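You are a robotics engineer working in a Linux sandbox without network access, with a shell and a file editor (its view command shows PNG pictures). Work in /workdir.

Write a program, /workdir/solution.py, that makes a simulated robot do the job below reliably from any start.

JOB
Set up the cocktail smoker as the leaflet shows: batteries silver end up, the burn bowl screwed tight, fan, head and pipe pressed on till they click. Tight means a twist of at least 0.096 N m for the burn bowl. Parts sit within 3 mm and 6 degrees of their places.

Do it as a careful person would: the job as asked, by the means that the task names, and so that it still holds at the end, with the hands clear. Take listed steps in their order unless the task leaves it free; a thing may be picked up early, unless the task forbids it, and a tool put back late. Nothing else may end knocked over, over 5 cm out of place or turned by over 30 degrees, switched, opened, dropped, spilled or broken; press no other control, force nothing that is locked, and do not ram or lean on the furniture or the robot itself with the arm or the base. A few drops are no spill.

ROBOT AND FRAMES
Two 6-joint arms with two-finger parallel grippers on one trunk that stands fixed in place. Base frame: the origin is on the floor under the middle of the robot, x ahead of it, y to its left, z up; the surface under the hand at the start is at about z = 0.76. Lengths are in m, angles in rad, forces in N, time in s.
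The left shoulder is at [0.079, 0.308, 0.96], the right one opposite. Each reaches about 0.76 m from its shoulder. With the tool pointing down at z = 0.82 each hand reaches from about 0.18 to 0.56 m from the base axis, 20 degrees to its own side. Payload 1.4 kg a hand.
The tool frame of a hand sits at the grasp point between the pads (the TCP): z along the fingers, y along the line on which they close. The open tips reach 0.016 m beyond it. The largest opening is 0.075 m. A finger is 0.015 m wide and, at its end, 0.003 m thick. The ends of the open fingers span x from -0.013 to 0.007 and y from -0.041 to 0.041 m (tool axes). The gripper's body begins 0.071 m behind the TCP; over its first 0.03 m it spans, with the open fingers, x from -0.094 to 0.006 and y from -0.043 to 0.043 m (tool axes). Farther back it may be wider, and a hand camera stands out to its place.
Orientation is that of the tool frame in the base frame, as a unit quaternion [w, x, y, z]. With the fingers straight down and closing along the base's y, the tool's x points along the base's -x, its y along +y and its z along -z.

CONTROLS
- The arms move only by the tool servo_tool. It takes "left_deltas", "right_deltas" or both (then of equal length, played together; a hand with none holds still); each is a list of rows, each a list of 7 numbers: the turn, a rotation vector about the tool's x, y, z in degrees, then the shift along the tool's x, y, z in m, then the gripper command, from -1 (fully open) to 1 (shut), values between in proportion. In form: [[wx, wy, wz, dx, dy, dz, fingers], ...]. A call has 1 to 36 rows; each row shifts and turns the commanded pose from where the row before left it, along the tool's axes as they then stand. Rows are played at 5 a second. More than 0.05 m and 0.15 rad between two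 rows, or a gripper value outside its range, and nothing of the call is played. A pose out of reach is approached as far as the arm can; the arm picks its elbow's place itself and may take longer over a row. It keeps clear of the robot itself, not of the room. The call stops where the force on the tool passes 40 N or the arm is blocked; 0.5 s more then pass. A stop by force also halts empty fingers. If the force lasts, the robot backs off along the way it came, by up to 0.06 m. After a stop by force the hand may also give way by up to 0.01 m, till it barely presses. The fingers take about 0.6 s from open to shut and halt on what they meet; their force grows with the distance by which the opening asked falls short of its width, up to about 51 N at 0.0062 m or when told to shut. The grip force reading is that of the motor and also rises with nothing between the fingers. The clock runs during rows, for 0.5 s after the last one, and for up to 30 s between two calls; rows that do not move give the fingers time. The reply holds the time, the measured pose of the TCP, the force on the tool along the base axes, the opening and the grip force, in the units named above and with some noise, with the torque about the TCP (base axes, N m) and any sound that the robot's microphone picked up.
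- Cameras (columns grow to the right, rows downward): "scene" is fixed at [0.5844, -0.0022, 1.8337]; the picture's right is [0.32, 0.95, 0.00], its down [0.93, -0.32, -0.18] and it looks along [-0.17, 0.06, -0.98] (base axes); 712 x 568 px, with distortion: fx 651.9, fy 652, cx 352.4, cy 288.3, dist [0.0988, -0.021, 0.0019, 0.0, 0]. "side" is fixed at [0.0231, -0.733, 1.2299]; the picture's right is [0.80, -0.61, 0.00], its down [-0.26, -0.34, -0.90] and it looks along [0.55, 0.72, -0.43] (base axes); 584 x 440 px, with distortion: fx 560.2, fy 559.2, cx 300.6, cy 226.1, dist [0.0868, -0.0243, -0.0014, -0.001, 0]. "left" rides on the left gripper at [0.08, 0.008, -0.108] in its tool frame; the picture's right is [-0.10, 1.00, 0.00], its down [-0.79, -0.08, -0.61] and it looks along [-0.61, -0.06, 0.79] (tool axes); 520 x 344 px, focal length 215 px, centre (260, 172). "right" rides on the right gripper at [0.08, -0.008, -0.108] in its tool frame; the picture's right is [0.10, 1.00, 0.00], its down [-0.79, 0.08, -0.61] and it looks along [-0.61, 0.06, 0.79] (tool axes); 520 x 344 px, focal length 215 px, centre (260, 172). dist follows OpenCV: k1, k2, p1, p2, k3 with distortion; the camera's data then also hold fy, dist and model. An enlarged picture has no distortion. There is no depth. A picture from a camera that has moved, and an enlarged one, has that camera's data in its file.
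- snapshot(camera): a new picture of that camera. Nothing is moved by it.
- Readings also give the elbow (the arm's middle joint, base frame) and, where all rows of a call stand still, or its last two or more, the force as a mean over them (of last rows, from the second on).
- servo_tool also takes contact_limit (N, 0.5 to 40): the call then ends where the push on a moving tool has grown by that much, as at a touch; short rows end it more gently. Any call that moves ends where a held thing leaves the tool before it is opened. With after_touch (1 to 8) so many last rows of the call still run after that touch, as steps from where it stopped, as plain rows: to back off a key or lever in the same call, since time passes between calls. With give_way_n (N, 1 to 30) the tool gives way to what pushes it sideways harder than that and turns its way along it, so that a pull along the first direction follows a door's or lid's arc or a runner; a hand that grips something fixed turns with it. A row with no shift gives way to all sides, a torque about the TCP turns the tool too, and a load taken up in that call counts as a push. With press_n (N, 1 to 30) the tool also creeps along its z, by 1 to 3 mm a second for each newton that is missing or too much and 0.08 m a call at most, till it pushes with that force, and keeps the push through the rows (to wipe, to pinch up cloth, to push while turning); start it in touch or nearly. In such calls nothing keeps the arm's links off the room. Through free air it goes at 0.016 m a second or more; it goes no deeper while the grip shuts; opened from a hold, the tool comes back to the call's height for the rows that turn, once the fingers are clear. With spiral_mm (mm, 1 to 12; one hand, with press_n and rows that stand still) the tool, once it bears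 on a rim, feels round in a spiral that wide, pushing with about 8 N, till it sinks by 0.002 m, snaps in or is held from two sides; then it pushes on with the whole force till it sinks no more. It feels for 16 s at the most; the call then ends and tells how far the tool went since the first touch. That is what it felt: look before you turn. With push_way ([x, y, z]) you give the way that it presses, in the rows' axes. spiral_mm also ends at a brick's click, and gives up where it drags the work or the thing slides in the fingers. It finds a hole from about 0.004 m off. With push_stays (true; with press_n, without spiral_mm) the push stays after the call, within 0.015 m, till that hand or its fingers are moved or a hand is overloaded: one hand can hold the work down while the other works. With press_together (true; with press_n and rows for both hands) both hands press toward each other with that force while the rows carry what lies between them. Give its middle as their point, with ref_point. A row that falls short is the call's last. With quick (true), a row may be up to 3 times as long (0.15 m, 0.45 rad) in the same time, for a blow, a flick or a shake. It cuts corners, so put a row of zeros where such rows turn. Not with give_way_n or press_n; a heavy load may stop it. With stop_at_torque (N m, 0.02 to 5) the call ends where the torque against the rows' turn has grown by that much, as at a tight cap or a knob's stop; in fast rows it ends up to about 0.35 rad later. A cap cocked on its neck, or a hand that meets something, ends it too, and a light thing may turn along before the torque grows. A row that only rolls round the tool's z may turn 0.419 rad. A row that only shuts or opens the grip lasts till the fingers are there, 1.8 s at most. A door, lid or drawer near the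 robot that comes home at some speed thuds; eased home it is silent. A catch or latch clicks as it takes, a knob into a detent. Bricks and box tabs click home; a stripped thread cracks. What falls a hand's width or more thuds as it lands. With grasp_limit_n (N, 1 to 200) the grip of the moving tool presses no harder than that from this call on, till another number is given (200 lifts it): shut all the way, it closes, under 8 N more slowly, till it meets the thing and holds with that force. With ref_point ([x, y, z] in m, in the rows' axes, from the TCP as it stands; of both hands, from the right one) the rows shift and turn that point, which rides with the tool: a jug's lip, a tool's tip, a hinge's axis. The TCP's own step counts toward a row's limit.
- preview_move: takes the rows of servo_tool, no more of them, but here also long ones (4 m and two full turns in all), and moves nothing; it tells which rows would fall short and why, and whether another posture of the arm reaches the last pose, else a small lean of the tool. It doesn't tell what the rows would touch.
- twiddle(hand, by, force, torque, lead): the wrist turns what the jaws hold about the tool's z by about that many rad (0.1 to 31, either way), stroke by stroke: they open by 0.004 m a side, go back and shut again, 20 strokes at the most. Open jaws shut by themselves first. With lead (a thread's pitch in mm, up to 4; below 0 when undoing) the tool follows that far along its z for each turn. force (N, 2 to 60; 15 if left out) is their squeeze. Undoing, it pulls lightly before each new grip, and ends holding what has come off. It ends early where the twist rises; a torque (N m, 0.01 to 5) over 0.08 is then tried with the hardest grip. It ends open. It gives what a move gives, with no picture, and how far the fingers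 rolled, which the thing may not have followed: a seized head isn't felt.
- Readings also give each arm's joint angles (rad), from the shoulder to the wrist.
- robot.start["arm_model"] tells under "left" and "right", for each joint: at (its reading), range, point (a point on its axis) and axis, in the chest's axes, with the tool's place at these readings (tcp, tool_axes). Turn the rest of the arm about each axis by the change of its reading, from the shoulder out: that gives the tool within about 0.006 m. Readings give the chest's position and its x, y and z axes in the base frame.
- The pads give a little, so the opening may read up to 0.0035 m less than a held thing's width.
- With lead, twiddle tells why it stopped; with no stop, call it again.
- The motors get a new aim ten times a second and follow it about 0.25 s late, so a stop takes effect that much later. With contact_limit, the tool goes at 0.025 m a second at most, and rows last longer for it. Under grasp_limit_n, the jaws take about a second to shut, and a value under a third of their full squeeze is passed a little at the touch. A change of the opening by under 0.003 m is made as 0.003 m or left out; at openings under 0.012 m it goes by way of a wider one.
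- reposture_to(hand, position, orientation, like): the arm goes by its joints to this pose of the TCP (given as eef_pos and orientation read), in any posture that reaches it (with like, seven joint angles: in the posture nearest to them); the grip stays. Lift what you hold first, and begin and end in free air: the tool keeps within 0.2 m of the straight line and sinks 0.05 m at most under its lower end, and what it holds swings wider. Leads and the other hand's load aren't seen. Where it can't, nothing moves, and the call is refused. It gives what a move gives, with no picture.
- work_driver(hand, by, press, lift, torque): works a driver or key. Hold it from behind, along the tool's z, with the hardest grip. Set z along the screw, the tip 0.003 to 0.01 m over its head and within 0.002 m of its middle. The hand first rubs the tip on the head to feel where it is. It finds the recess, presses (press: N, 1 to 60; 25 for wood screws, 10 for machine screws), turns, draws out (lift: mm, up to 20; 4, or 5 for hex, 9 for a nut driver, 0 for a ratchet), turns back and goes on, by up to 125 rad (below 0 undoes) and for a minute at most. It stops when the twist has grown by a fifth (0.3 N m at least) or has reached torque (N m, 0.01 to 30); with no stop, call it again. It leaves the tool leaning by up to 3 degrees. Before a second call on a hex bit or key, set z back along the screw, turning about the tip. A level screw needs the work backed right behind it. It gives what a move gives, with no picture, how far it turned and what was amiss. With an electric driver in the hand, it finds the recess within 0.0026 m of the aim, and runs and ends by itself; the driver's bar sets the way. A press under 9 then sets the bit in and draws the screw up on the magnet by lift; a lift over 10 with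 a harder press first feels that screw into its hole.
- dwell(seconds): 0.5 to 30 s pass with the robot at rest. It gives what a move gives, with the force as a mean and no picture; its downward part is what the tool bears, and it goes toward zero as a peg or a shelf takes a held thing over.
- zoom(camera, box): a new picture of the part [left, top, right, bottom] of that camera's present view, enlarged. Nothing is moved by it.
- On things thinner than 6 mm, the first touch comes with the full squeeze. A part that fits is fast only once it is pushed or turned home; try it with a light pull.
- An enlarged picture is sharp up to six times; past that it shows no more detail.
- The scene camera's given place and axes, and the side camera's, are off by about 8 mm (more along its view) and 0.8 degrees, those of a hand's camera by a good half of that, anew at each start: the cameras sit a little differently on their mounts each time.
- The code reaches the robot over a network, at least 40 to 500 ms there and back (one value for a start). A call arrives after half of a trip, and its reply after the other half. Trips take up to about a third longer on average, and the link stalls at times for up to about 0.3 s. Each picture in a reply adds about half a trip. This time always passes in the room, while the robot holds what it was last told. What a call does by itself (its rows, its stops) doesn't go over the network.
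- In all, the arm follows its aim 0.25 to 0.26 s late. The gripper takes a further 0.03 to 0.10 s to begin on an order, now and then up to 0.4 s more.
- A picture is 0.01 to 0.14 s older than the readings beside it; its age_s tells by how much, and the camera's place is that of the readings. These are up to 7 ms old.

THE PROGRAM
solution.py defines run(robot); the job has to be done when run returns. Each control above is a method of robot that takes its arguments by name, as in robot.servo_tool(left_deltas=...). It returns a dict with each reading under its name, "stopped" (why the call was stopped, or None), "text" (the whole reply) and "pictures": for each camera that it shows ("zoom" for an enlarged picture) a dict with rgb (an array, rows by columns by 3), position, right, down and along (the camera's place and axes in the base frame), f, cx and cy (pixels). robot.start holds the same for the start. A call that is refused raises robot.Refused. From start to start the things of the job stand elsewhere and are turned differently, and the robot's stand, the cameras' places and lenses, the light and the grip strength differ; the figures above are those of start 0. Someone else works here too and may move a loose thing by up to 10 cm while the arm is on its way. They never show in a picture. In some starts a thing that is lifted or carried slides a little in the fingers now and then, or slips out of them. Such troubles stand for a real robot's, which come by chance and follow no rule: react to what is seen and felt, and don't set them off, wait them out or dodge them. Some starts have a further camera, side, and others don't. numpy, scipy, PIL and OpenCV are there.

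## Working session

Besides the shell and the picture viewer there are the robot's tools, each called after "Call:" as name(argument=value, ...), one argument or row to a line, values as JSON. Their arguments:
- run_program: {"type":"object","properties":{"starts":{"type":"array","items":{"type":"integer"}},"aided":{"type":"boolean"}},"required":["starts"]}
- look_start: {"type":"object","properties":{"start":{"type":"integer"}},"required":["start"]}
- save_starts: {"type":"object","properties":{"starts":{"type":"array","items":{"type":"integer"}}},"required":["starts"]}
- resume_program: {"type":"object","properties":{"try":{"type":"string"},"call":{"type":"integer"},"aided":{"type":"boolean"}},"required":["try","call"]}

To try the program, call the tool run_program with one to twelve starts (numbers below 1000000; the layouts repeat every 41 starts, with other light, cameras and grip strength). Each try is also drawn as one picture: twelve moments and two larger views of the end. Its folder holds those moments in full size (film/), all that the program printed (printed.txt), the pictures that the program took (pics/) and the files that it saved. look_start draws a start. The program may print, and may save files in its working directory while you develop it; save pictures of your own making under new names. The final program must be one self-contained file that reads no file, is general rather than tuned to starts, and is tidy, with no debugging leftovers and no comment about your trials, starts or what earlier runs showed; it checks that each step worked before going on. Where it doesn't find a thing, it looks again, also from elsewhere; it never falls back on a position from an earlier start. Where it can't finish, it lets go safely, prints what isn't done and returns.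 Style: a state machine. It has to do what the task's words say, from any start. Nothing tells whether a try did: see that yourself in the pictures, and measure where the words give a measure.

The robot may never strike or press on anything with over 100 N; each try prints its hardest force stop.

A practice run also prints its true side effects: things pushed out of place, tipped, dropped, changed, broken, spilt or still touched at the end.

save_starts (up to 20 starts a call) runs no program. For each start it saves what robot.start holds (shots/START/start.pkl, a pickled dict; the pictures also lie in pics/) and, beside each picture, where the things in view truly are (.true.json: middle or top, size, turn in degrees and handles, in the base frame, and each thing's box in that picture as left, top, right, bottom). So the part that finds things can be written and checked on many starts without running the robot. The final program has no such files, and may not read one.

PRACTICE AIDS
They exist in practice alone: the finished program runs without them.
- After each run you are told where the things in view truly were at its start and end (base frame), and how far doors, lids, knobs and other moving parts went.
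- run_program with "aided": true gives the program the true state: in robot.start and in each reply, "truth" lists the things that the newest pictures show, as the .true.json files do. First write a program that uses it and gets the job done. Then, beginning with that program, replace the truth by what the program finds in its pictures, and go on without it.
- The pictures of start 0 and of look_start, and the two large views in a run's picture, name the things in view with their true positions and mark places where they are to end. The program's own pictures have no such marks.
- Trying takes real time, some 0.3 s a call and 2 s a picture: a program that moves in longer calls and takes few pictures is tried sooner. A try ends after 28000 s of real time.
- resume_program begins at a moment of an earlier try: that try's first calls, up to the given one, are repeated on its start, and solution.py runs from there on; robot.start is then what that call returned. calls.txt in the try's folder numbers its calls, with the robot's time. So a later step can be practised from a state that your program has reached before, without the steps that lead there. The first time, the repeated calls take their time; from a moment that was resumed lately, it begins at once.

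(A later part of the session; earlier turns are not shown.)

```bash
cd /workdir && sed -n 190,215p runs/045_start63/log.txt; grep -n '' runs/045_start63/trace.txt | sed -n 1,3p; awk '/^ *41[6-9] |^ *42[0-9] |^ *43[0-9] /' runs/045_start63/trace.txt | cut -c1-260; cat src/job.py
```

```text
== insert ['fan'] t 739.4 real 1300 call 414
    play [0.6 0.4 -119.1 deg | 1.2 -0.0 6.1 mm] F [-1.26  1.33  5.68] M [0.06, 0.04, -0.01] w 30.0
    play [0.4 0.3 -119.1 deg | -1.2 2.6 7.5 mm] F [-3.   3.3  2.4] M [0.06, 0.06, -0.02] w 30.0
== press ['fan'] t 746.7 real 1313 call 416
    play [-0.1 0.3 -119.3 deg | -1.0 1.5 5.1 mm] F [-4.16  3.28  6.79] M [0.09, 0.03, 0.02] w 30.0
    play [-0.4 0.0 -119.4 deg | -0.9 0.4 3.2 mm] F [-4.05  3.85  9.53] M [-0.02, 0.0, 0.0] w 30.0
    play [-0.9 -0.3 -119.6 deg | -0.7 -0.5 0.9 mm] F [-6.27  4.81 14.65] M [0.06, 0.05, 0.02] w 30.0
    play [-0.7 -0.1 -119.7 deg | -0.7 -2.6 -1.4 mm] F [-4.14  2.93 19.22] M [0.08, 0.04, 0.02] w 30.0
    play [-1.3 -0.4 -119.8 deg | -1.4 -4.9 -5.7 mm] F [-4.99  3.75 22.37] M [0.1, 0.06, 0.06] w 30.0
    play [-2.8 -1.2 -119.9 deg | -1.6 -7.2 -13.9 mm] F [-6.12  4.59 24.52] M [0.07, -0.04, 0.05] w 30.0
   !! left stopped in row 6 (left hand): the arm was blocked; the commanded pose is now the measured one ['heard: snap', 'stopped in row 6 (left hand): the arm was blocked; the commanded pose is now the measured one']
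    play [0.2 0.6 -119.5 deg | -0.5 -2.0 -2.2 mm] F [-5.16  3.17 29.04] M [-0.47, -0.12, -0.05] w 30.0
    play [-1.6 -1.2 -119.5 deg | -2.4 -0.5 -1.8 mm] F [-7.3  7.4  1.6] M [-0.32, -0.27, 0.0] w 30.0
    play [-3.1 -2.1 -119.8 deg | -1.7 -2.3 -0.7 mm] F [-2.1  3.6 -0.3] M [-0.14, -0.27, 0.0] w 30.0
== release ['fan'] t 766.2 real 1355 call 425
  grip (40, 200) 39.9 0.0
== check ['fan'] t 769.7 real 1359 call 427
  grip (75.0,) 75.0 0.0
  locate fan 0.59 263 moved [-0.1 0.5 -12.2 deg | -0.2 0.2 -1.2 mm] goal [-0.1 0.5 -12.2 deg | -0.2 0.2 -1.2 mm] 2
== approach ['head'] t 771.5 real 1368 call 436
  plan ('right', '4.0', '(10 25)', '(15 25)') None
  locate head 0.84 149 moved [0.1 -0.1 -0.3 deg | -0.8 -0.0 -2.6 mm] 1
  locate head 0.84 149 moved [0.1 -0.1 -0.3 deg | -0.8 -0.0 -2.6 mm] 1
  locate head 0.92 154 moved [0.0 -0.2 -0.1 deg | 0.4 -0.2 0.3 mm] 1
== grasp ['head'] t 791.0 real 1389 call 442
  settle True [ 0.13  0.2  -0.28]
1:12 calibrate left 18 part  lag [ 1.  2.  7. -8.  1. -4.] way [ 1  1 -1 -1  1  1] sag [0. 0. 0. 0. 0. 0.] F [-2.2, 1.5, -0.7] M [-0.01, 0.01, 0.03] w 44.1
2:17 calibrate left 8 part  lag [  5. -19.  16. -11.   4.   8.] way [ 1 -1  1 -1  1  1] sag [0. 0. 0. 0. 0. 0.] F [2.0, -1.7, 1.2] M [-0.01, 0.01, -0.02] w 44.1
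3:22 calibrate left 14 part  lag [ -4.  14. -11.  10.  -3.  -7.] way [-1  1 -1  1 -1 -1] sag [0. 0. 0. 0. 0. 0.] F [-2.9, 1.2, -1.2] M [-0.01, -0.02, 0.03] w 44.1
416 insert left 5 part [0.4 0.3 -119.1 deg | -1.2 2.6 7.5 mm] lag [-2. 22. -4. -6. -8. -2.] way [-1  1 -1  1 -1 -1] sag [ 0. -1. -7.  1. -1.  1.] F [-3.0, 3.3, 2.4] M [0.06, 0.06, -0.02] w 30.0
417 press left 6 part [-0.1 0.3 -119.3 deg | -1.0 1.5 5.1 mm] lag [ -3.  50.  18.  41. -11.   1.] way [-1  1 -1  1 -1 -1] sag [ 0. -1. -7.  1. -1.  1.] F [-4.2, 3.4, 7.3] M [0.09, 0.03, 0.02] w 30.0
418 press left 6 part [-0.4 0.0 -119.4 deg | -0.9 0.4 3.2 mm] lag [ -3.  79.  40.  87. -13.   1.] way [-1  1 -1  1 -1 -1] sag [ 0. -1. -7.  1. -1.  1.] F [-3.6, 4.0, 9.5] M [-0.02, 0.0, 0.0] w 30.0
419 press left 6 part [-0.9 -0.3 -119.6 deg | -0.7 -0.5 0.9 mm] lag [ -3. 105.  68. 128. -13.   1.] way [-1  1 -1  1 -1 -1] sag [ 0. -1. -7.  1. -1.  1.] F [-5.7, 5.5, 14.3] M [0.06, 0.05, 0.02] w 30.0
420 press left 6 part [-0.7 -0.1 -119.7 deg | -0.7 -2.6 -1.4 mm] lag [ -6. 142.  67. 197. -20.   1.] way [-1  1 -1  1 -1 -1] sag [ 0. -1. -7.  1. -1.  1.] F [-3.9, 3.4, 19.5] M [0.08, 0.04, 0.02] w 30.0
421 press left 6 part [-1.3 -0.4 -119.8 deg | -1.4 -4.9 -5.7 mm] lag [ -7. 172.  81. 248. -23.   1.] way [-1  1 -1  1 -1 -1] sag [ 0. -1. -7.  1. -1.  1.] F [-5.4, 3.6, 22.1] M [0.1, 0.06, 0.06] w 30.0
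422 press left 6 part [-2.8 -1.2 -119.9 deg | -1.6 -7.2 -13.9 mm] lag [ -8. 184. 120. 275. -24.   0.] way [-1  1 -1  1 -1 -1] sag [ 0. -1. -7.  1. -1.  1.] F [-6.7, 4.6, 24.0] M [0.07, -0.04, 0.05] w 30.0
423 press left 6 part [0.2 0.6 -119.5 deg | -0.5 -2.0 -2.2 mm] lag [ -7. 243. 102. 388. -39.   2.] way [0 0 0 0 0 0] sag [ 0. -1. -7.  1. -1.  1.] F [-6.9, 7.7, 3.6] M [-0.47, -0.12, -0.05] w 30.0
424 press left 8 part [-1.6 -1.2 -119.5 deg | -2.4 -0.5 -1.8 mm] lag [  1.   2.  21. -45.   7.  -4.] way [0 0 0 0 0 0] sag [ 0. -1. -7.  1. -1.  1.] F [-7.3, 7.4, 1.6] M [-0.32, -0.27, 0.0] w 30.0
425 press left 4 part [-3.1 -2.1 -119.8 deg | -1.7 -2.3 -0.7 mm] lag [ -0. -29.  28. -47.   6.   0.] way [ 0 -1 -1  1  0  0] sag [ 0. -1. -7.  1. -1.  1.] F [-2.1, 3.6, -0.3] M [-0.14, -0.27, 0.0] w 30.0
426 release left 3 part  lag [ -1. -17.  27. -42.  10.   2.] way [0 0 0 0 0 0] sag [-2. -7. -2.  3. -2. -1.] F [-2.8, 1.9, -0.1] M [0.0, -0.03, 0.0] w 39.9
427 release left 6 part  lag [ -0. -40.  38. -47.   6.  -2.] way [ 0 -1 -1  1  0  0] sag [-2. -7. -2.  3. -2. -1.] F [-2.2, 1.4, -0.6] M [-0.02, -0.01, -0.01] w 39.9
428 check left 3 part  lag [ -0. -41.  51. -60.  10.   0.] way [ 0 -1 -1  1  0  0] sag [-2. -7. -2.  3. -2. -1.] F [-2.3, 2.8, 0.0] M [-0.02, -0.04, 0.0] w 75.0
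437 approach left 27 part  lag [-106.  -60.   95.  -35.  -90.  -48.] way [-1 -1  1  1 -1 -1] sag [-2. -7. -2.  3. -2. -1.] F [0.2, 0.4, 1.0] M [-0.04, -0.02, 0.0] w 75.0
438 approach right 10 part  lag [ 9. 10.  2. -4. 10. 14.] way [ 1  1  1 -1  1  1] sag [ 1. -2. -5.  2.  1. -0.] F [0.1, -0.3, 1.6] M [0.07, 0.03, 0.0] w 35.7


# ---------------------------------------------------------------- the job

TWIST = 0.16    # N m at which the bowl counts as tight, with room over the 0.096 that is asked for
HARDEST = 34    # N, short of the force that stops the arm


class State(Enum):
    CHOOSE = auto()
    FIND = auto()
    CALIBRATE = auto()
    APPROACH = auto()
    GRASP = auto()
    HAND_OVER = auto()
    CARRY = auto()
    ALIGN = auto()
    INSERT = auto()
    PRESS = auto()
    THREAD = auto()
    SCREW = auto()
    TIGHTEN = auto()
    RECENTRE = auto()
    RELEASE = auto()
    CHECK = auto()
    POKE = auto()
    LOST = auto()
    BACK_OFF = auto()
    SWAP = auto()
    PUT_DOWN = auto()
    GIVE_UP = auto()
    FINISH = auto()
    DONE = auto()


PATIENCE = {State.CHOOSE: 40, State.SCREW: 40, State.FIND: 8}    # visits to a state for one part


class Job:
    """The state machine. Each state is the method of its name, which returns the next state."""

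    def __init__(self, robot):
        self.link = Link(robot)
        self.arms = self.link.arms
        self.room = Room(self.arms)
        self.sight = Sight(self.link, self.room)
        self.places = self.room.places
        self.todo, self.untouched, self.silent = list(PARTS), set(PARTS), []
        self.arm, self.plan, self.arc, self.twists, self.calibrated = self.arms["right"], Plan(), (0, 0), 0, False
        self.visits, self.failed, self.misses, self.doubts, self.last_held = Counter(), [], [], {}, {}

    def run(self, state=State.CHOOSE):
        while state is not State.DONE:
            self.visits[state] += 1
            if self.visits[state] > PATIENCE.get(state, 12):
                state = State.GIVE_UP
            elif self.arm.load and self.arm.width < self.part.width / 2 and state is not State.FINISH:
                state = State.LOST
            try:
                state = getattr(self, state.name.lower())()
            except Slipped:
                state = State.LOST
            except (Blocked, self.link.robot.Refused):
                state = State.BACK_OFF

    # ------------------------------------------------------------ what is known of the part in hand

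    @property
    def name(self):
        return self.todo[0]

    @property
    def part(self):
        return PARTS[self.name]

    @property
    def shape(self):
        return SHAPES[self.name]

    @property
    def other(self):
        return next(arm for arm in self.arms.values() if arm is not self.arm)

    @property
    def goal(self):
        return self.places[self.part.base] @ shift(*self.part.seat)

    @property
    def held(self):
        return self.arm.tool @ self.arm.hold

    @property
    def height(self):
        """How far the held part is over its seat, in millimetres."""
        return (self.held[2, 3] - self.goal[2, 3]) / MM

    @property
    def clicked(self):
        return self.link.heard.rfind("snap") > self.link.heard.rfind("pop")

    @property
    def missing(self):
        return [name for name in SEARCHES if name in self.todo and name not in (*self.places, self.arm.load)]

    def layouts(self, name):
        """The ways in which a thing may stand or lie, each with the poses of all that goes with it."""
        if name not in self.untouched:
            return [{name: rest} for rest in (UPRIGHT, *TUMBLED.get(name, ()))]
        for holder, seats in HOLDERS.items():
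            if name in seats:
                return [{holder: UPRIGHT, **{rider: at for rider, at in seats.items() if rider in self.untouched}}]
        return [{name: UPRIGHT}]

    def relocate(self, change):
        """Corrects the place of the part, and of all that goes with it."""
        self.places.update({name: change @ self.places[name] for name in self.layouts(self.name)[0]})

    def set_board(self, B):
        """Takes the board, with all that is on it, to stand at B."""
        self.places["board"] = on_ground(B, TABLE)
        self.places.setdefault("leaflet", self.places["board"])
        for name, part in PARTS.items():
            if name not in self.todo and part.base in self.places:
                self.places[name] = self.places[part.base] @ shift(*part.seat) @ shift(0, 0, -part.fall)

    def follow_board(self):
        """Takes the board's place from the working hand's camera, else from the other. Tells whether either sees it."""
        for arm in (self.arm, self.other):
            if self.sight.board_for(arm) is not None:
                self.set_board(self.sight.board_for(arm))
                return True
        return False

    def tool_for(self, P):
        """Tool pose that puts the held part at P; a round part may be turned in any way."""
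        if not self.part.keyed:
            R = self.plan.put[:3, :3] @ self.arm.hold[:3, :3]
            P = pose(R if self.name == "ice" else rot(np.cross(R[:, 2], P[:3, 2])) @ R, P[:3, 3])
        return P @ inv(self.arm.hold)

    def rise(self, T, P):
        """How far the tool at T has to draw back for its tips to pass over the part at P."""
        return apply(P, self.shape.points)[:, 2].max() - apply(T, TIP)[2] + 0.012

    def pivoted(self, *degrees):
        """The held part's pose, and its poses had it turned between the pads by each of these angles either way."""
        tool, axes = self.arm.tool, [self.arm.tool[:3, 1]] + [self.held[:3, 0]] * (self.name == "pipe")
        return [self.held] + [turned(self.held, rot(axis * way * angle), apply(tool, PAD))
                              for angle, way, axis in product(np.radians(degrees), (1, -1), axes)]

    def showing(self, T, P):
        """How much of the part at P the working hand's camera would see from the tool pose T."""
        view = self.sight.prospect(self.arm, T, (hand_shape(round(self.arm.opening)), T))
        return view.share(self.shape, P) if self.arm.slack(ik(self.arm.hand, T)) > 0.05 else 0

    def sighted(self, arm, name, guesses, reach, slack):
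        """Where this hand's camera has a thing, or None. Less is asked of the fit after each setback."""
        view, rests = self.sight.look(arm, apply(guesses[0], SHAPES[name].points), reach), name in self.places
        glossy = name == "pipe" and rests and not upright(guesses[0])
        fit = self.sight.locate([view.matte() if glossy else view], name, guesses, reach, slack, rests)
        setbacks = min(self.visits[State.LOST] + self.visits[State.PUT_DOWN], 3)
        return fit.pose if fit.support > 0.63 - 0.06 * setbacks else None

    def reconsider(self, slack):
        """Tells whether the part, or its holder if it has one, is seen to rest in another way, and puts its place right.

        It may face another way. Once it has been touched it may also lean on something, or be a step higher or lower.
        """
        name, touched = next(iter(self.layouts(self.name)[0])), self.name not in self.untouched
        P, turns = self.places[name], [*np.outer(np.arange(4) * np.pi / 2, UP), *circle(0.25, 6)[0][:6 * touched]]
        guesses = [turned(P, rot(turn), apply(P, SHAPES[name].middle)) for turn in turns]
        guesses += [moved(P, step * MM * UP) for step in (DECK, -DECK) if touched]
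        seen = self.sighted(self.arm, name, guesses, 0.03 if touched else 0.02, slack)
        if seen is None:
            return False
        far, turn = gap(seen, P)
        differs = turn > np.pi / 4 or touched and (far > 0.012 or np.linalg.norm((seen - P)[2, :3]) > 0.1)
        if differs:
            self.relocate(seen @ inv(P))
        return differs

    def measure(self, *searches):
        """Where both hands' cameras have the part with respect to the board, or None.

        Each search is a list of guesses and a reach; they are made in turn until one fits well.
        """
        P, least = None, 0.47
        for guesses, reach in searches:
            fit = self.sight.locate(self.sight.views_of(self.name, guesses[0], reach), self.name, guesses, reach, 2)
            if fit.support > least:
                P, least = fit.pose, fit.support + 0.06
            if fit.support > 0.57:
                break
        return P

    def offset(self):
        """Where the held part's foot is, in millimetres from its seat."""
        P = self.measure(([self.held], 0.004))
        return (inv(self.goal) @ (self.held if P is None else P))[:3, 3] / MM

    # ------------------------------------------------------------ moves that several states make

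    def close_on(self, arm, T, P, deeper=0.0):
        """Brings the open fingers to the tool pose T and shuts them on the part at P. Tells whether they hold it.

        They go on by deeper, unless they meet the table first.
        """
        for _ in range(2):
            arm.glide(backed(T, 0.004), 0.3)
            arm.adrift |= not arm.settle(backed(T, 0.004), PAD, 1.5 * MM)
            arm.glide(backed(T, -deeper), 0.1)
            if gap(arm.tool, T)[0] < 0.0045 + deeper:
                break
        else:
            return False
        arm.hold, width = inv(arm.tool) @ P, span(self.name, inv(P) @ T)
        arm.grip(0, self.part.squeeze)
        if -4 < arm.width - width < 2:
            return True
        arm.grip(width + 14)
        return False

    def let_go(self, P, *wider):
        """Sets the fingers wider than the part by these millimetres in turn, and draws them up. The part stays at P."""
        arm, self.places[self.name], self.last_held[self.name] = self.arm, P, P
        arm.unload()
        for by in wider:
            arm.grip(span(self.name, inv(arm.hold)) + by, 200 if by > 0 else self.part.squeeze)
        arm.glide(backed(arm.tool, self.rise(arm.tool, P)), 0.25)

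    def bear_down(self, T, point, most):
< truncated lines 276-392 >
...- middle
            change = moved(turned(UPRIGHT, rz(yaw * (lies or self.part.keyed)), middle), slide)
            self.relocate(change)
            self.places[self.name] = P = moved(turned(P, rz(yaw), middle), slide)
            pick = change @ pick
            if reach > 0.01:
                arm.glide(backed(pick, self.rise(pick, P)), 0.5)
            if self.showing(arm.tool, P) < 0.45:
                break
        self.plan = self.plan._replace(pick=pick)
        return State.GRASP

    def grasp(self):
        """Takes hold of the part and lifts it. Where it is cramped, the fingers come down less widely open."""
        arm, P, pick = self.arm, self.places[self.name], self.plan.pick
        if self.name not in self.untouched:
            openings = np.minimum(span(self.name, inv(P) @ pick) + np.array([18, 12, 7]), OPEN)
            arm.opening = max(openings, key=lambda wide: min(self.room.gauge(arm, wide, [self.name])(pick) / MM, 6) + wide / 10)
        self.untouched.discard(self.name)
        if not self.close_on(arm, pick, P, 0 if upright(P) else 0.004):
            self.failed.append(pick)
            arm.glide(backed(arm.tool, self.rise(arm.tool, P)), 0.3)
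            return State.APPROACH
        arm.load, arm.bare = self.name, arm.sag
        del self.places[self.name]
        T = moved(arm.tool, 0.03 * UP)
        arm.glide(T, 0.25)
        arm.weigh(T)
        return State.CHOOSE

    def hand_over(self):
        """Holds the part out, and has the other hand find it and take it."""
        giver, taker, G, again = self.arm, self.plan.taker, self.plan.grip, self.visits[State.HAND_OVER] % 2 == 0
        self.room.park(taker)
        self.room.travel(giver, self.plan.meeting @ inv(giver.hold))
        taker.opening, guesses = self.part.width + 14, self.pivoted(*(7, 16, 28, 40)[:4 if again else 2])
        for reach, back, margin in ((0.035, 45, 0.055) if again else (0.02, 60, 0.04), (0.006, 30, 0.015)):
            self.room.travel(taker, guesses[0] @ G @ shift(0, 0, -back), margin)
            guesses = [self.sighted(taker, self.name, guesses, reach, 3)]
            if guesses[0] is None:
                return State.PUT_DOWN if again else State.HAND_OVER
            P = guesses[0]
            giver.hold = inv(giver.tool) @ P
            if taker.slack(ik(taker.hand, P @ G)) < 0.03:
                return State.SWAP
        if not self.close_on(taker, P @ G, P):
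            taker.glide(taker.tool @ shift(0, 0, -40), 0.3)
            return State.HAND_OVER if self.visits[State.HAND_OVER] % 4 else State.PUT_DOWN
        giver.unload()
        self.arm, taker.load, taker.bare = taker, self.name, taker.sag
        giver.grip(giver.width + 15)
        giver.glide(giver.tool @ shift(0, 0, -50), 0.3)
        return State.CHOOSE

    def carry(self):
        """Puts the free hand where its camera sees the part's place from the side, and brings the part over it."""
        watcher, part = self.other, self.part
        tools = [self.tool_for(self.goal @ shift(0, 0, height)) for height in (part.sink + part.over, part.sink / 2)]
        T = self.sight.post(watcher, self.arm, tools, 0.15 if self.visits[State.CARRY] == 1 else -1)
        if T is None:
            self.room.park(watcher)
        elif gap(watcher.tool, T)[0] > 0.001 or watcher.opening < OPEN:
            watcher.opening = OPEN
            self.room.travel(watcher, T)
        self.room.travel(self.arm, tools[0])
        self.sight.boards.clear()
        return State.ALIGN

    def align(self):
        """Measures the held part against the board, and corrects until it hangs just over its entry.

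        If it has met the entry's edge more than once, it is tried a little to one side after another.
        """
        arm, was = self.arm, self.places["board"]
        if not self.follow_board():
            del self.places["board"]
            return State.FIND
        if gap(was, self.places["board"])[0] > 0.02:
            return State.CARRY
        tries = self.visits[State.INSERT]
        entry = self.goal @ shift(*rz(2.4 * tries) @ [self.part.seek * np.sqrt(max(tries - 1, 0)), 0, self.part.sink + 7])
        for turn in range(5):
            P = self.measure(*[([self.held], 0.005), (self.pivoted(7), 0.01), (self.pivoted(16, 28), 0.02)][turn == 0:])
            if P is None:
                return State.CARRY if self.visits[State.CARRY] % 2 else State.PUT_DOWN
            arm.hold = inv(arm.tool) @ P
            T = self.tool_for(entry)
            if arm.slack(ik(arm.hand, T)) < 0.05:
                return State.SWAP if self.name == "pipe" else State.PUT_DOWN
            near = np.linalg.norm((P - entry)[:2, 3]) < (0.25 + 0.14 * self.part.play + 0.2 * turn) * MM
            if turn and near and gap(arm.tool, T)[1] < 0.01 * self.part.play:
                break
            if gap(arm.tool, T)[0] > 0.005:
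                arm.glide(T, 0.3)
            if not arm.settle(T, arm.hold[:3, 3], 0.8 * MM):
                arm.glide(moved(T, 0.012 * UP), 0.3)
        return State.INSERT

    def insert(self):
        """Lowers the part until it bears lightly, and lifts it again if it has met the entry's edge."""
        arm, part = self.arm, self.part
        arm.lower((self.height - max(part.sink - 6.5, 0)) * MM, 0.012, 0 if part.fall else 2)
        self.sight.boards.clear()
        if self.name == "bowl":
            return State.THREAD
        deep = part.sink > 10
        if part.sink and self.height > max(part.sink - (5 if deep else 2.5), 3):
            x, y, z = self.offset()
            if z > part.sink - 3 if deep else z > part.sink - 2 and np.hypot(x, y) > 0.4 * self.visits[State.INSERT]:
                arm.glide(moved(arm.tool, 0.012 * UP), 0.2)
                return State.ALIGN if self.visits[State.INSERT] % 3 else State.CARRY
        if part.sink > 6.5:
            arm.glide(self.tool_for(self.goal), 0.12)
        return State.PRESS if part.push else State.RELEASE

    def press(self):
        """Presses the held part home. The pipe, which fingertips would slide off, is set anew if it hasn't clicked."""
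        self.bear_down(self.tool_for(self.goal), PAD, self.part.push)
        if self.name == "pipe" and not self.clicked and self.visits[State.PRESS] < 3:
            self.arm.glide(self.tool_for(self.goal @ shift(0, 0, self.part.sink + 12)), 0.12)
            return State.ALIGN
        return State.RELEASE

    def thread(self):
        """Turns the bowl, bearing down lightly, so that its thread catches. From then on it is gripped lower down."""
        arm, end = self.arm, self.free_arc()[1]
        arm.follow([arm.joints, *self.round_bowl(-0.1, end, 5)], 0.6, force=2)
        if self.offset()[2] > 6.5:
            arm.follow(self.round_bowl(end, 0, 8), 0.8)
            arm.glide(moved(arm.tool, 0.012 * UP), 0.2)
            return State.ALIGN
        arm.bare, arm.hold = arm.sag, inv(side_grip(apply(self.goal, 7 * MM * UP), self.plan.put[:3, :3])) @ self.goal
        arm.unload()
        self.arc = self.free_arc()
        self.places[self.name] = self.goal
        return State.SCREW

    def screw(self):
        """One long stroke, with a grip so light that it slips before the thread can strip."""
        if not self.regrip(self.arc[0], 18):
            return State.RECENTRE
        return State.TIGHTEN if self.stroke(*self.arc, 1.1, 0.1) else State.SCREW

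    def tighten(self):
        """One short, firmer stroke. The bowl is tight once three in a row have met the twist."""
        angle = min(self.arc[0], 0.3)
        if not self.regrip(angle, 26):
            return State.RECENTRE
        self.twists = self.twists + 1 if self.stroke(angle, angle - 0.5, 0.8, TWIST) else 0
        return (State.SCREW, State.TIGHTEN, State.TIGHTEN, State.RELEASE)[self.twists]

    def recentre(self):
        """Lifts the open fingers off the bowl and sets them round it anew."""
        arm, self.twists = self.arm, self.twists % 3
        arm.grip(self.part.width + 18)
        arm.glide(moved(arm.tool, 0.03 * UP), 0.3)
        arm.glide(moved(self.tool_for(self.goal), 0.035 * UP), 0.6)
        self.sight.boards.clear()
        self.follow_board()
        arm.glide(self.tool_for(self.goal), 0.3)
        return State.TIGHTEN if self.twists else State.SCREW

    def release(self):
        """Lets go. Inside the glass the fingers close again once the ice is down, or their backs would lift the glass."""
        self.let_go(self.goal, *((3, -10) if self.name == "ice" else [8]))
        return State.CHECK

    def check(self):
        """Measures the part in its place. If it stands proud it is pressed again; if it is askew it is set anew.

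        If the ice lies too high, the glass is checked once more.
        """
        part = self.part
        self.arm.grip(OPEN)
        self.sight.boards.clear()
        seat = self.goal @ shift(0, 0, -part.fall)
        P = self.measure(([seat], 0.008))
        if P is None:
            leans = 0 * UP, *circle(0.14, 6)[0], *circle(0.3, 6)[0]
            perches = [seat @ shift(0, 0, part.sink) @ pose(rot(lean)) for lean in leans]
            P = seat if self.clicked else self.measure((perches, 0.02))
        if P is None:
            return State.LOST
        x, y, z = (inv(seat) @ P)[:3, 3] / MM
        askew = np.hypot(x, y) > part.play + 1 or P[2, 2] < np.cos(0.09) and self.name != "ice"
        if self.name == "bowl":
            if z > part.play:
                return State.RECENTRE
        elif not self.clicked and (askew or z > (part.sink + 0.5 if part.crown else part.play)):
            self.places[self.name] = P
            return State.APPROACH
        elif part.crown and (z > part.play or part.clicks and not self.clicked and self.visits[State.POKE] < 3):
            return State.POKE
        if part.clicks and not self.clicked:
            self.silent.append(self.name)
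        if self.name == "head":
            self.sight.landmark = HEADED_BOARD
        self.places[self.todo.pop(0)] = seat
        self.visits, self.failed, self.misses, self.link.heard = Counter(), [], [], ""
        if part.fall and z > 1.5:
            self.todo.insert(0, part.base)
            return State.CHECK
        return State.CHOOSE

    def poke(self):
        """Presses the part home with the tips of the shut fingers."""
        arm, part = self.arm, self.part
        self.follow_board()
        self.places[self.name] = self.goal
        crown = apply(self.goal, np.array(part.crown) * MM)
        tilts = np.radians(np.arange(10, 56, 5))
        tools = np.array([pose(tool_axes(bearing(arm.hand, crown), tilt), crown) @ pose(p=-TIP) for tilt in tilts])
        T = tools[(strain(arm, tools, 0.02) + 5 * tilts).argmin()]
        arm.opening = 0.0
        self.room.travel(arm, moved(T, 0.03 * UP), 0.01)
        arm.glide(moved(T, 0.01 * UP), 0.3)
        arm.settle(moved(T, 0.01 * UP), TIP, MM)
        arm.lower(0.008, 0.012, 2)
        self.bear_down(T, TIP, HARDEST if part.push > 10 else 10)
        arm.glide(moved(arm.tool, 0.03 * UP), 0.3)
        return State.CHECK

    def lost(self):
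        """The part isn't where it was thought to be, or has left the fingers. At times it is sought off its holder."""
        arm = self.arm
        if arm.load:
            print(f"The {self.name} has left the fingers.")
            self.last_held[self.name] = self.held
            arm.unload()
            arm.glide(moved(arm.tool, 0.03 * UP), 0.5)
        if self.name in self.places:
            self.misses.append(apply(self.places[self.name], self.shape.middle))
        self.untouched.discard(self.name)
        if not self.visits[State.GRASP] and self.visits[State.LOST] % 3 != 2:
            self.untouched.add(self.name)
        for name in self.layouts(self.name)[0]:
            self.places.pop(name, None)
        return State.FIND

    def back_off(self):
        """An arm was stopped on its way, so the things on the table are looked for anew, and other grips are tried."""
        for arm in self.arms.values():
            arm.glide(moved(arm.tool, 0.03 * UP + 0.03 * unit(shoulder(arm.hand) - arm.tool[:3, 3])), 0.4)
        if self.arm.load and self.visits[State.BACK_OFF] % 2 == 0:
            return State.PUT_DOWN
        if self.plan.arm:
            self.failed.append(self.plan.pick)
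        for name in self.untouched & set(self.todo):
            for member in self.layouts(name)[0]:
                self.places.pop(member, None)
        return State.FIND

    def swap(self):
        """The part sits so in the fingers that this hand can't put it in place, so the other hand is to take it."""
        self.plan = Planner(self.room, self.name, self.goal, []).swapped(self.arm, self.other)
        return State.CHOOSE

    def put_down(self):
        """Sets the held part on a free spot of the table, from where it can be gripped afresh."""
        self.room.park(self.other)
        arm, bodies, width = self.arm, self.room.bodies(self.arm).values(), round(self.arm.width + 11)
        rests = [UPRIGHT] * (self.name != "pipe") + TUMBLED.get(self.name, [])
        radius = np.linalg.norm(self.shape.box[1, :2])
        spots, rim = corners(np.arange(0.36 + radius, 0.6, 0.03), np.arange(-0.36, 0.37, 0.04), [TABLE]), circle(radius, 12)[0]
        rooms = [min(self.room.clearance(np.vstack([rim, rim / 2]) + spot + 0.008 * UP, bodies), 0.045)
                 - 0.05 * np.linalg.norm(spot - arm.tool[:3, 3]) for spot in spots]
        spots = spots[np.argsort(rooms)[::-max(self.visits[State.PUT_DOWN], 1)][:8]]
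        places = np.array([pose(rz(yaw), spot) @ rest for spot, yaw, rest in product(spots, HEADINGS, rests)])
        drops = np.maximum(0.006 - headroom(hand_skin(width), places @ inv(arm.hold)), 0)
        tools = moved(places @ inv(arm.hold), drops[:, None] * UP)
        costs = strain(arm, tools, 0.03, self.room.gauge(arm, width)) + 300 * drops - 5 * places[:, 2, 2]
        best = costs.argmin()
        if costs[best] == np.inf:
            raise Blocked
        self.room.travel(arm, moved(tools[best], 0.02 * UP))
        arm.lower(arm.tool[2, 3] - tools[best, 2, 3], 0.02, 2)
        self.let_go(places[best], 10)
        arm.glide(arm.tool @ shift(0, 0, -40), 0.25)
        return State.CHOOSE

    def give_up(self):
        if self.arm.load:
            with suppress(Slipped, Blocked, self.link.robot.Refused):
                self.put_down()
        return State.FINISH

    def finish(self):
        for arm in (self.arm, self.other):
            with suppress(Slipped, Blocked, self.link.robot.Refused):
                if not arm.load and arm.opening == 0:
                    arm.grip(arm.width + 10)
                    arm.glide(backed(arm.tool, 0.03), 0.3)
                self.room.park(arm)
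        undone = [f"{name} (in place, but no click was heard)" for name in self.silent] + self.todo
        print("Not done: " + ", ".join(undone) if undone else "The smoker is set up.")
        return State.DONE


def run(robot):
    Job(robot).run()
```

```bash
cd /workdir && sed -n 222,345p src/job.py
```

```text
    def let_go(self, P, *wider):
        """Sets the fingers wider than the part by these millimetres in turn, and draws them up. The part stays at P."""
        arm, self.places[self.name], self.last_held[self.name] = self.arm, P, P
        arm.unload()
        for by in wider:
            arm.grip(span(self.name, inv(arm.hold)) + by, 200 if by > 0 else self.part.squeeze)
        arm.glide(backed(arm.tool, self.rise(arm.tool, P)), 0.25)

    def bear_down(self, T, point, most):
        """Presses ever harder with a point of the tool until the part is home, as it is with the tool at T."""
        arm, force, start = self.arm, 0, self.arm.aimed
        give = arm.give(arm.joints, self.goal[:3, :3] @ [self.part.slant, 0, -1], point)
        while force < most and arm.play(start + np.outer(np.minimum(force + np.array([1, 2, 3, 4, 4, 4]), most), give)):
            force = min(force + 4, most)
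            x, y, z = (arm.tool - T)[:3, 3] / MM
            home = self.clicked and "pop" not in self.link.heard if self.part.clicks else force > 4 and z < -0.1 * force
            if home or np.hypot(x, y) > 12:
                break
        arm.play(start + np.outer(np.linspace(0.8 * force, 0, int(force) // 4 + 2), give))
        arm.glide(moved(arm.tool, 0.002 * UP), 0.1)

    def round_bowl(self, start, end, height=0.0):
        """Joint angles that swing the hand round the bowl's axis from one angle to another."""
        T, angles = self.tool_for(self.goal @ shift(0, 0, height)), np.linspace(start, end, int(abs(end - start) / 0.08) + 2)
        return [ik(self.arm.hand, turned(T, rz(angle), self.goal[:3, 3])) for angle in angles]

    def free_arc(self):
        """The angles between which the open hand can swing round the bowl."""
        arm, gauge = self.arm, self.room.gauge(self.arm, self.part.width + 14)

        def free(angle):
            q = self.round_bowl(angle, angle)[0]
            return arm.slack(q) > 0.12 and gauge(fk(arm.hand, q)) > 0.003

        return [[0.2 * way, *takewhile(free, way * np.arange(0.3, 0.95, 0.1))][-1] for way in (1, -1)]

    def regrip(self, angle, squeeze):
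        """Opens the fingers, swings them round the bowl and shuts them again. Tells whether they hold it."""
        arm = self.arm
        arm.grip(self.part.width + 14)
        path = self.round_bowl(yaw_of(arm.tool @ inv(self.tool_for(self.goal))), angle)
        start, end = fk(arm.hand, path[0]), fk(arm.hand, path[-1])
        if np.linalg.norm((arm.tool - start)[:2, 3]) > 0.012:
            return False
        arm.follow([arm.joints, *path], 1.3)
        if gap(arm.tool, end)[0] > 0.003:
            arm.settle(end, PAD, 1.5 * MM)
        arm.grip(0, squeeze)
        return abs(arm.width - self.part.width) < 2.5

    def stroke(self, start, end, pace, twist):
        """Turns the gripped bowl from one angle toward another. Tells whether it has met the twist on the way."""
        self.arm.follow(self.round_bowl(start, end), pace, stop_at_torque=twist)
        return "torque" in (self.link.readings["stopped"] or "") and abs(self.arm.width - self.part.width) < 2.5

    # ------------------------------------------------------------ states

    def choose(self):
        if not self.todo:
            return State.FINISH
        if "board" not in self.places or self.calibrated and self.name in self.missing:
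            return State.FIND
        if not self.calibrated:
            return State.CALIBRATE
        if not self.arm.load:
            return State.APPROACH
        if self.plan.taker is self.other:
            return State.HAND_OVER
        if self.plan.put is None:
            return State.SWAP if self.plan.taker else State.PUT_DOWN
        return State.CARRY

    def find(self):
        """Looks for all that is missing or doubtful, from one place after another, asking less of each later view."""
        shunned = [p for p, q in combinations(self.misses, 2) if np.linalg.norm(p - q) < 0.02]
        for count, view in enumerate(self.sight.overviews(self.arm)):
            if "board" not in self.places and self.sight.register(view):
                self.set_board(self.places["board"])
            for name in SEARCHES:
                if name in (*self.missing, *self.doubts):
                    self.doubts[name] = self.sight.survey(view, self.layouts(name), self.doubts.get(name, 0),
                                                          shunned=shunned, last=self.last_held.get(name))
            self.doubts = {name: margin for name, margin in self.doubts.items() if 0 < margin < 0.25 - 0.04 * count}
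            if "board" in self.places and not (self.calibrated and (self.missing or self.doubts)):
                return State.CHOOSE
        hopeless = ("board" not in self.places or self.name in self.missing) and not self.misses
        self.misses = []
        return State.GIVE_UP if hopeless else State.CHOOSE

    def calibrate(self):
        """Calibrates the arms and the scene camera on the board; all else is then looked for anew."""
        self.doubts.clear()
        for arm in self.arms.values():
            if not self.sight.calibrate(arm):
                self.places.clear()
                return State.FIND
            self.room.park(arm)
        for name in set(self.places) - {"board", "leaflet"}:
            del self.places[name]
        self.sight.calibrate_scene()
        self.calibrated = True
        return State.FIND

    def approach(self):
        """Plans the grips, and finds the part exactly on the way down to it."""
        self.plan = Planner(self.room, self.name, self.goal, self.failed).best()
        P, pick, untouched = self.places[self.name], self.plan.pick, self.name in self.untouched
        if self.plan.cost == np.inf:
            return State.LOST
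        self.arm = arm = self.plan.arm
        if gap(self.other.tool, pick)[0] < 0.25:
            self.room.park(self.other)
        arm.opening = min(span(self.name, inv(P) @ pick) + 18, OPEN)
        lies, slack = abs(P[2, 2]) < 0.7, 0.7 if untouched else 4
        starts = [backed(pick, self.rise(pick, P) + up) for up in (0.025, 0.055, 0.085, 0.115)]
        self.room.travel(arm, max(starts, key=lambda T: min(self.showing(T, P), 0.6)))
        if (self.part.keyed or not untouched) and self.reconsider(slack):
            return State.APPROACH
        for reach in (0.02, 0.005):
            middle, seen = apply(P, self.shape.middle), self.sighted(arm, self.name, [P], reach, slack)
            if seen is None and reach > 0.01 and self.visits[State.LOST]:
                seen = self.sighted(arm, self.name, [P], 2 * reach, slack)
            if seen is None or untouched and abs(apply(seen, self.shape.middle)[2] - middle[2]) > 0.013:
```

```bash
cd /workdir && cat src/room.py; cat exp/dev.py
```

```text
# ---------------------------------------------------------------- keeping clear

FAR = 0.06
DETOURS = ((0, 0, 0), (0.04, 0, 0), (0.08, 0, 0), (0.08, 0.05, 0), (0.02, 0, 0.08), (0.12, 0.03, 0),
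           (0.02, 0.14, 0), (0.12, 0.09, 0), (0.08, 0.03, 0.1), (0.17, 0.07, 0),
           (0.22, 0.12, 0))    # up, toward the shoulder, to the arm's own side


def skin(block, step):
    """Points over the faces of a block that is given by its eight corners."""
    block = block.reshape(2, 2, 2, 3)
    sizes = [np.linalg.norm(np.diff(block, axis=k), axis=-1).max() for k in range(3)]
    grid = np.array(list(product(*[np.linspace(0, 1, int(size / step) + 2) for size in sizes])))
    grid = grid[((grid == 0) | (grid == 1)).any(1)]
    return np.einsum("ni,nj,nk,ijkd->nd", *np.stack([1 - grid, grid], -1).transpose(1, 0, 2), block)


@lru_cache(None)
def hand_skin(width):
    return np.vstack([skin(block, np.clip(4 - block[:, 2].max() / 6, 4, 14)) for block in hand_blocks(width)]) * MM


def headroom(points, tools):
    """How far the points of a hand are from coming too near the table, at a tool pose or at each of several."""
    return (tools[..., 2, :3] @ points.T + tools[..., 2, 3:] - TABLE + np.clip(points[:, 2], -0.01, 0.012)).min(-1)


class Room:
    """Where the things stand, and ways for the hands among them."""

    def __init__(self, arms):
        self.arms, self.places = arms, {}

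    def standing(self):
        return {name: (SHAPES[name], T) for name, T in {"fixtures": UPRIGHT, **self.places}.items()}

    def bodies(self, but=None):
        """Shapes and poses of the standing things, and of the hands and their loads save for the arm but."""
        found = self.standing()
        for arm in self.arms.values():
            if arm is not but:
                found[arm.hand] = hand_shape(round(max(arm.width, 0))), arm.tool
                if arm.load:
                    found[arm.load] = SHAPES[arm.load], arm.tool @ arm.hold
        return found

    def ground(self, shape, point, eye):
        """Height at which the line of sight through a point first meets a top that is wide enough for a shape to stand on."""
        for name, x, a, b, height in LEDGES:
            if name in self.places and shape.box[1, 0] < b * MM:
                top = self.places[name] @ shift(x, 0, height)
                met = eye + (point - eye) * (eye[2] - top[2, 3]) / (eye[2] - point[2])
                if (np.abs(apply(inv(top), met)[:2]) / MM < [a + 3, b + 3]).all():
                    return top[2, 3]
        return TABLE

    @staticmethod
    def clearance(points, bodies):
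        least = FAR
        for shape, T in bodies:
            least = shape.distance(apply(inv(T), points), least)
        return least

    def gauge(self, arm, width, ignore=()):
        """A function that tells how near this hand, at a tool pose, comes to anything; its tips may touch the table."""
        bodies, points = [body for name, body in self.bodies(arm).items() if name not in ignore], hand_skin(round(width))
        return lambda T: min(self.clearance(apply(T, points), bodies), headroom(points, T))

    def route(self, arm, goal, margin):
        """Joint angles from here to goal: the shortest way, or with a load the lowest, that keeps the margin.

        If none does, it is the clearest.
        """
        points = hand_skin(round(max(arm.width, 0) if arm.load else arm.opening))
        if arm.load:
            points = np.vstack([points, apply(arm.hold, SHAPES[arm.load].points)])
        bodies = list(self.bodies(arm).values())

        def room_at(T):
            return min(self.clearance(apply(T, points), bodies), apply(T, points)[:, 2].min() - TABLE)

        def waypoint(q, lift, back, aside):
            T = fk(arm.hand, q)
            inward = (shoulder(arm.hand) - T[:3, 3]) * [1, 1, 0]
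            inward = unit(inward) * np.clip(T[0, 3] - 0.33 if arm.load else np.linalg.norm(inward) - 0.24, 0, back)
            T = moved(T, inward + [0, aside * SIDE[arm.hand], max(min(end[2, 3] for end in ends) + lift - T[2, 3], 0)])
            return np.clip(ik(arm.hand, T), np.minimum(Q_MIN + arm.offsets + [0.1, 0.1, 0.5, 0.1, 0.1, 0.1], q),
                           np.maximum(Q_MAX + arm.offsets - 0.08, q))

        def way(detour, ramp):
            stops = [arm.joints, waypoint(arm.joints + ramp * (goal - arm.joints), *detour), waypoint(goal, *detour), goal]
            path = np.vstack([np.linspace(a, b, int(np.abs(b - a).max() / 0.04) + 2) for a, b in zip(stops, stops[1:])])
            return path, [fk(arm.hand, q) for q in path]

        ends = [fk(arm.hand, q) for q in (arm.joints, goal)]
        tight = [(T, min(room_at(T) - 0.002, 0.8 * room_at(T))) for T in ends]
        ways, spares = [way(*spec) for spec in product(DETOURS, (0.7, 0.35, 0) if arm.load else [0])], []
        if arm.load:
            ways.sort(key=lambda way: sum(gap(A, B)[0] * (B[2, 3] - TABLE) for A, B in zip(way[1], way[1][1:])))
        for path, tools in ways:
            spares.append(min(room_at(T) - min(margin, *(room + 0.2 * gap(T, end)[0] for end, room in tight)) for T in tools))
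            if spares[-1] >= 0:
                return path
        return ways[np.argmax(spares - np.linspace(0, 0.008, len(ways)))][0]

    def travel(self, arm, T, margin=0.03):
        if not arm.follow(self.route(arm, ik(arm.hand, T), margin), 0.8 if arm.load else 1.2):
            raise Blocked
        arm.anchor()

    def hover(self, arm, x, y, z, tilt):
        """Takes the hand to a place in the air on its own side, facing away from its shoulder."""
        spot = np.array([x, y * SIDE[arm.hand], z])
        T = pose(tool_axes(bearing(arm.hand, spot), tilt), spot)
        if gap(arm.tool, T)[0] > 0.02:
            self.travel(arm, T, 0.04)

    def park(self, arm):
        self.hover(arm, 0.2, 0.44, 1.08, 0.55)


import pickle, time, traceback
np.set_printoptions(precision=2, suppress=True, linewidth=200)
LOG = open('log.txt', 'w')
def say(*a,**k):
    print(*a, file=LOG, flush=True,**k)
NAMES={'oak pellet':'pellet','rocks glass':'glass','ice ball':'ice','smoke dome':'dome','fan wheel':'fan','smoker head':'head','burn bowl':'bowl','smoke pipe':'pipe','ice mould':'mould','smoker board':'board'}
def true_poses(truth):
    out={};nb=0
    for t in truth or []:
        n=NAMES.get(t['name'])
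        if t['name']=='battery': n=('first battery','second battery')[nb];nb+=1
        if n is None or 'centre' not in t: continue
        out[n]=pose(rz(np.radians(t['yaw'])),[*t['centre'][:2],t['foot_top_z'][0]])
    return out
def fmt(x): return '[%.1f %.1f %.1f deg | %.1f %.1f %.1f mm]'%(*np.degrees(x[:3]),*(x[3:]*1e3))
def spy(cls,name,after):
    f=getattr(cls,name)
    def g(*a,**k):
        r=f(*a,**k);after(r,*a,**k);return r
    setattr(cls,name,g)
spy(Sight,'fit_board',lambda r,s,arm,reach:(r.support<.6 or VERBOSE or reach>.1) and say('  board',arm.hand,reach,'%.2f'%r.support,r.count,fmt(untwist(inv(s.room.places['board'])@r.pose)),'sd',np.sqrt(np.diag(r.cov)[3:])*1e3))
spy(Sight,'fit_fingers',lambda r,s,arm,v:say('  fingers',arm.hand,'%.2f'%r.support,r.count,fmt(untwist(arm.given_mount@r.pose)),'sd',fmt(np.sqrt(np.diag(r.cov)))))
VIEWS=[]
def keep(tag,views,**k):
    VIEWS.append(dict(tag=tag,views=[dict(rgb=np.uint8(v.rgb.clip(0,255)),f=v.f,cx=v.centre[0]+.5,cy=v.centre[1]+.5,camera=v.camera.copy(),blockers=[(next((n for n,x in SHAPES.items() if x is s),None) or round(2*s.bulk[0][:,1].min()),T) for s,T in v.blockers]) for v in views],**k))
def save(): pickle.dump(VIEWS,open('views.pkl','wb'))
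VERBOSE=0
J=None
def on_locate(r,s,views,name,T,*a):
    T=T[0]
    keep(name+' '+STATE,views,fits=[(name,r.pose)])
    say('  locate',name,'%.2f'%r.support,r.count,'moved',fmt(untwist(inv(T)@r.pose)),*(('goal',fmt(untwist(inv(J.goal)@r.pose))) if STATE not in('approach','hand_over') else ()),len(views))
spy(Sight,'locate',on_locate)
def on_play(r,a,aims,**k):
    R=a.link.readings
    known=('stops so far','t:','left_','right_','left joints allow','right joints allow','chest','truth')
    extra=[l for l in R['text'].splitlines() if not l.startswith(known)]
    if extra or not r: say('   !!',a.hand,R['stopped'],extra)
    if J and J.todo and J.part.base in J.places:
        print(a.link.robot.calls,STATE,a.hand,len(aims),'part',fmt(untwist(inv(J.goal)@a.tool@a.hold)) if a.load else '','lag',((np.array(aims[-1])+a.offsets-a.joints)*1e3).round(),'way',a.way.astype(int),'sag',(a.sag*1e3).round(),'F',a.read('force'),'M',a.read('moment'),'w %.1f'%a.width,file=TRACE,flush=True)
    if STATE in LOUD and J and a is J.arm:
        P=inv(J.goal)@a.tool@a.hold
        say('    play',fmt(untwist(P)),'F',np.array(R.get(a.hand+'_mean force',a.read('force'))),'M',a.read('moment'),'w %.1f'%a.width)
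LOUD=('insert','press','screw');TRACE=open('log.txt'.replace('log','trace'),'w') if LOG.name!='/dev/null' else LOG
spy(Arm,'play',on_play)
spy(Arm,'settle',lambda r,a,T,point=np.zeros(3),within=0:say('  settle',r,(apply(a.tool,point)-apply(T,point))*1e3))
spy(Arm,'grip',lambda r,a,*x:say('  grip',x,'%.1f'%a.width,a.read('grip_force')))
def ht(T): return '-' if T is None else '(%.0f %.0f)'%(np.degrees(np.arctan2(T[1,2],T[0,2])),np.degrees(np.arccos(-T[2,2])))
def on_plan(p,*a): say('  plan',p.arm and (p.arm.hand,'%.1f'%p.cost,ht(p.pick),ht(p.put)),p.taker and ('relay',p.grip[:3,3]*1e3,ht(p.meeting@p.grip)))
spy(Planner,'best',on_plan)
spy(Sight,'spot',lambda r,s,view,shape,search:say('  spot',search[:4],'%.2f'%r.support,r.count,r.pose[:3,3]*1e3,'%.0f'%np.degrees(yaw_of(r.pose))))
spy(Sight,'overview',lambda r,s,eye,n:(setattr(r,'blockers',list(s.room.bodies().values())),keep('overview '+eye.name,[r],fits=[],places=dict(s.room.places))))
spy(Sight,'register',lambda r,s,v:say('  register',r,fmt(untwist(inv(s.scene.mount)@v.camera))))
spy(Job,'set_board',lambda r,j,B:say('  set board',B[:3,3]*1e3,'%.1f'%np.degrees(yaw_of(B))))
def only(j):
    if ONLY:
        keepers=[n for n in PARTS if n in ONLY or n not in j.untouched]
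        for n in list(PARTS):
            if n not in keepers: del PARTS[n]
        j.todo=[n for n in ONLY]
spy(Job,'calibrate',lambda r,j:only(j))
STATE=''
def wrap_state(n):
    f=getattr(Job,n)
    def g(j):
        global STATE,J
        STATE,J=n,j
        if n in CKPT: checkpoint(j,n)
        if time.time()-T0>5000 and n=='find': raise RuntimeError('too long')
        if n!='choose': say('==',n,j.todo[:1],'t',j.link.readings['t'],'real %.0f'%(time.time()-T0),'call',j.link.robot.calls)
        return f(j)
    setattr(Job,n,g)
for st in State:
    if hasattr(Job,st.name.lower()): wrap_state(st.name.lower())
T0=time.time()
_run=run
CKPT=('approach','press','carry','hand_over','find','poke','lost','finish','check','put_down')
RESUME=None;ONLY=None
class Proxy:
    def __init__(s,robot): s.robot,s.start,s.calls,s.Refused=robot,robot.start,0,robot.Refused
    def __getattr__(s,n):
        def f(**k):
            s.calls+=1
            return getattr(s.robot,n)(**k)
        return f
def plain(x,j):
    if isinstance(x,Counter): return ('@cnt',{k.name:v for k,v in x.items()})
    if isinstance(x,Arm): return ('@arm',x.hand)
    if isinstance(x,tuple) and hasattr(x,'_fields'): return ('@nt',type(x).__name__,[plain(v,j) for v in x])
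    return x
def unplain(x,j):
    if isinstance(x,tuple) and len(x) and isinstance(x[0],str):
        if x[0]=='@cnt': return Counter({State[k]:v for k,v in x[1].items()})
        if x[0]=='@arm': return j.arms[x[1]]
        if x[0]=='@nt': return globals()[x[1]](*[unplain(v,j) for v in x[2]])
    return x
def checkpoint(j,n):
    start={k:v for k,v in j.link.robot.start.items() if k!='pictures'}
    start['pictures']={c:{k:(v.shape if k=='rgb' else v) for k,v in p.items()} for c,p in j.link.robot.start['pictures'].items()}
    pickle.dump(dict(state=n,heard=j.link.heard,calls=j.link.robot.calls,start=start,readings={k:v for k,v in j.link.readings.items() if k!='pictures'},
      arms={h:{k:v for k,v in a.__dict__.items() if k!='link'} for h,a in j.arms.items()},places=j.places,scene=j.sight.scene.mount,
      job={k:plain(v,j) for k,v in j.__dict__.items() if k not in('link','arms','room','sight','places')}),open('ck_%d.pkl'%j.link.robot.calls,'wb'))
def resumed(robot):
    import base64,zlib
    c=pickle.loads(zlib.decompress(base64.b64decode(RESUME)))
    for p in c['start']['pictures'].values(): p['rgb']=np.zeros(p['rgb'],np.uint8)
    robot.start,robot.calls=c['start'],c['calls']
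    j=Job(robot);j.link.readings=c['readings']
    for h,a in j.arms.items(): a.__dict__.update(c['arms'][h])
    j.places.update(c['places']);j.sight.scene.mount=c['scene']
    if 'head' not in c['job']['todo'] and 'head' not in c['job']['untouched']: j.sight.landmark=HEADED_BOARD
    for a in j.arms.values(): a.bare=getattr(a,'bare',a.sag);a.aimed=c['arms'][a.hand].get('aimed',ik(a.hand,a.command))
    j.__dict__.update({k:unplain(v,j) for k,v in c['job'].items() if k!='clicked'});j.link.heard=c.get('heard','')
    return j,State[c['state'].upper()]
def main(robot):
    if RESUME:
        j,state=resumed(robot)
        only(j)
        for n in list(PARTS):
            if n not in j.todo and n in j.untouched: del PARTS[n]
        j.visits[state]-=1;j.run(state)
    else:
        j=Job(robot)
        j.run()
def run(robot):
    try: main(Proxy(robot))
    except Exception: say(traceback.format_exc());raise
    finally:
        save()
        if J and 'board' in J.places: say('end',*(n+fmt(untwist(inv(J.places['board'])@T)) for n,T in J.places.items() if n in PARTS and n not in J.todo),'board',J.places.get('board',np.eye(4))[:3,3]*1e3,sep='\n  ')
```

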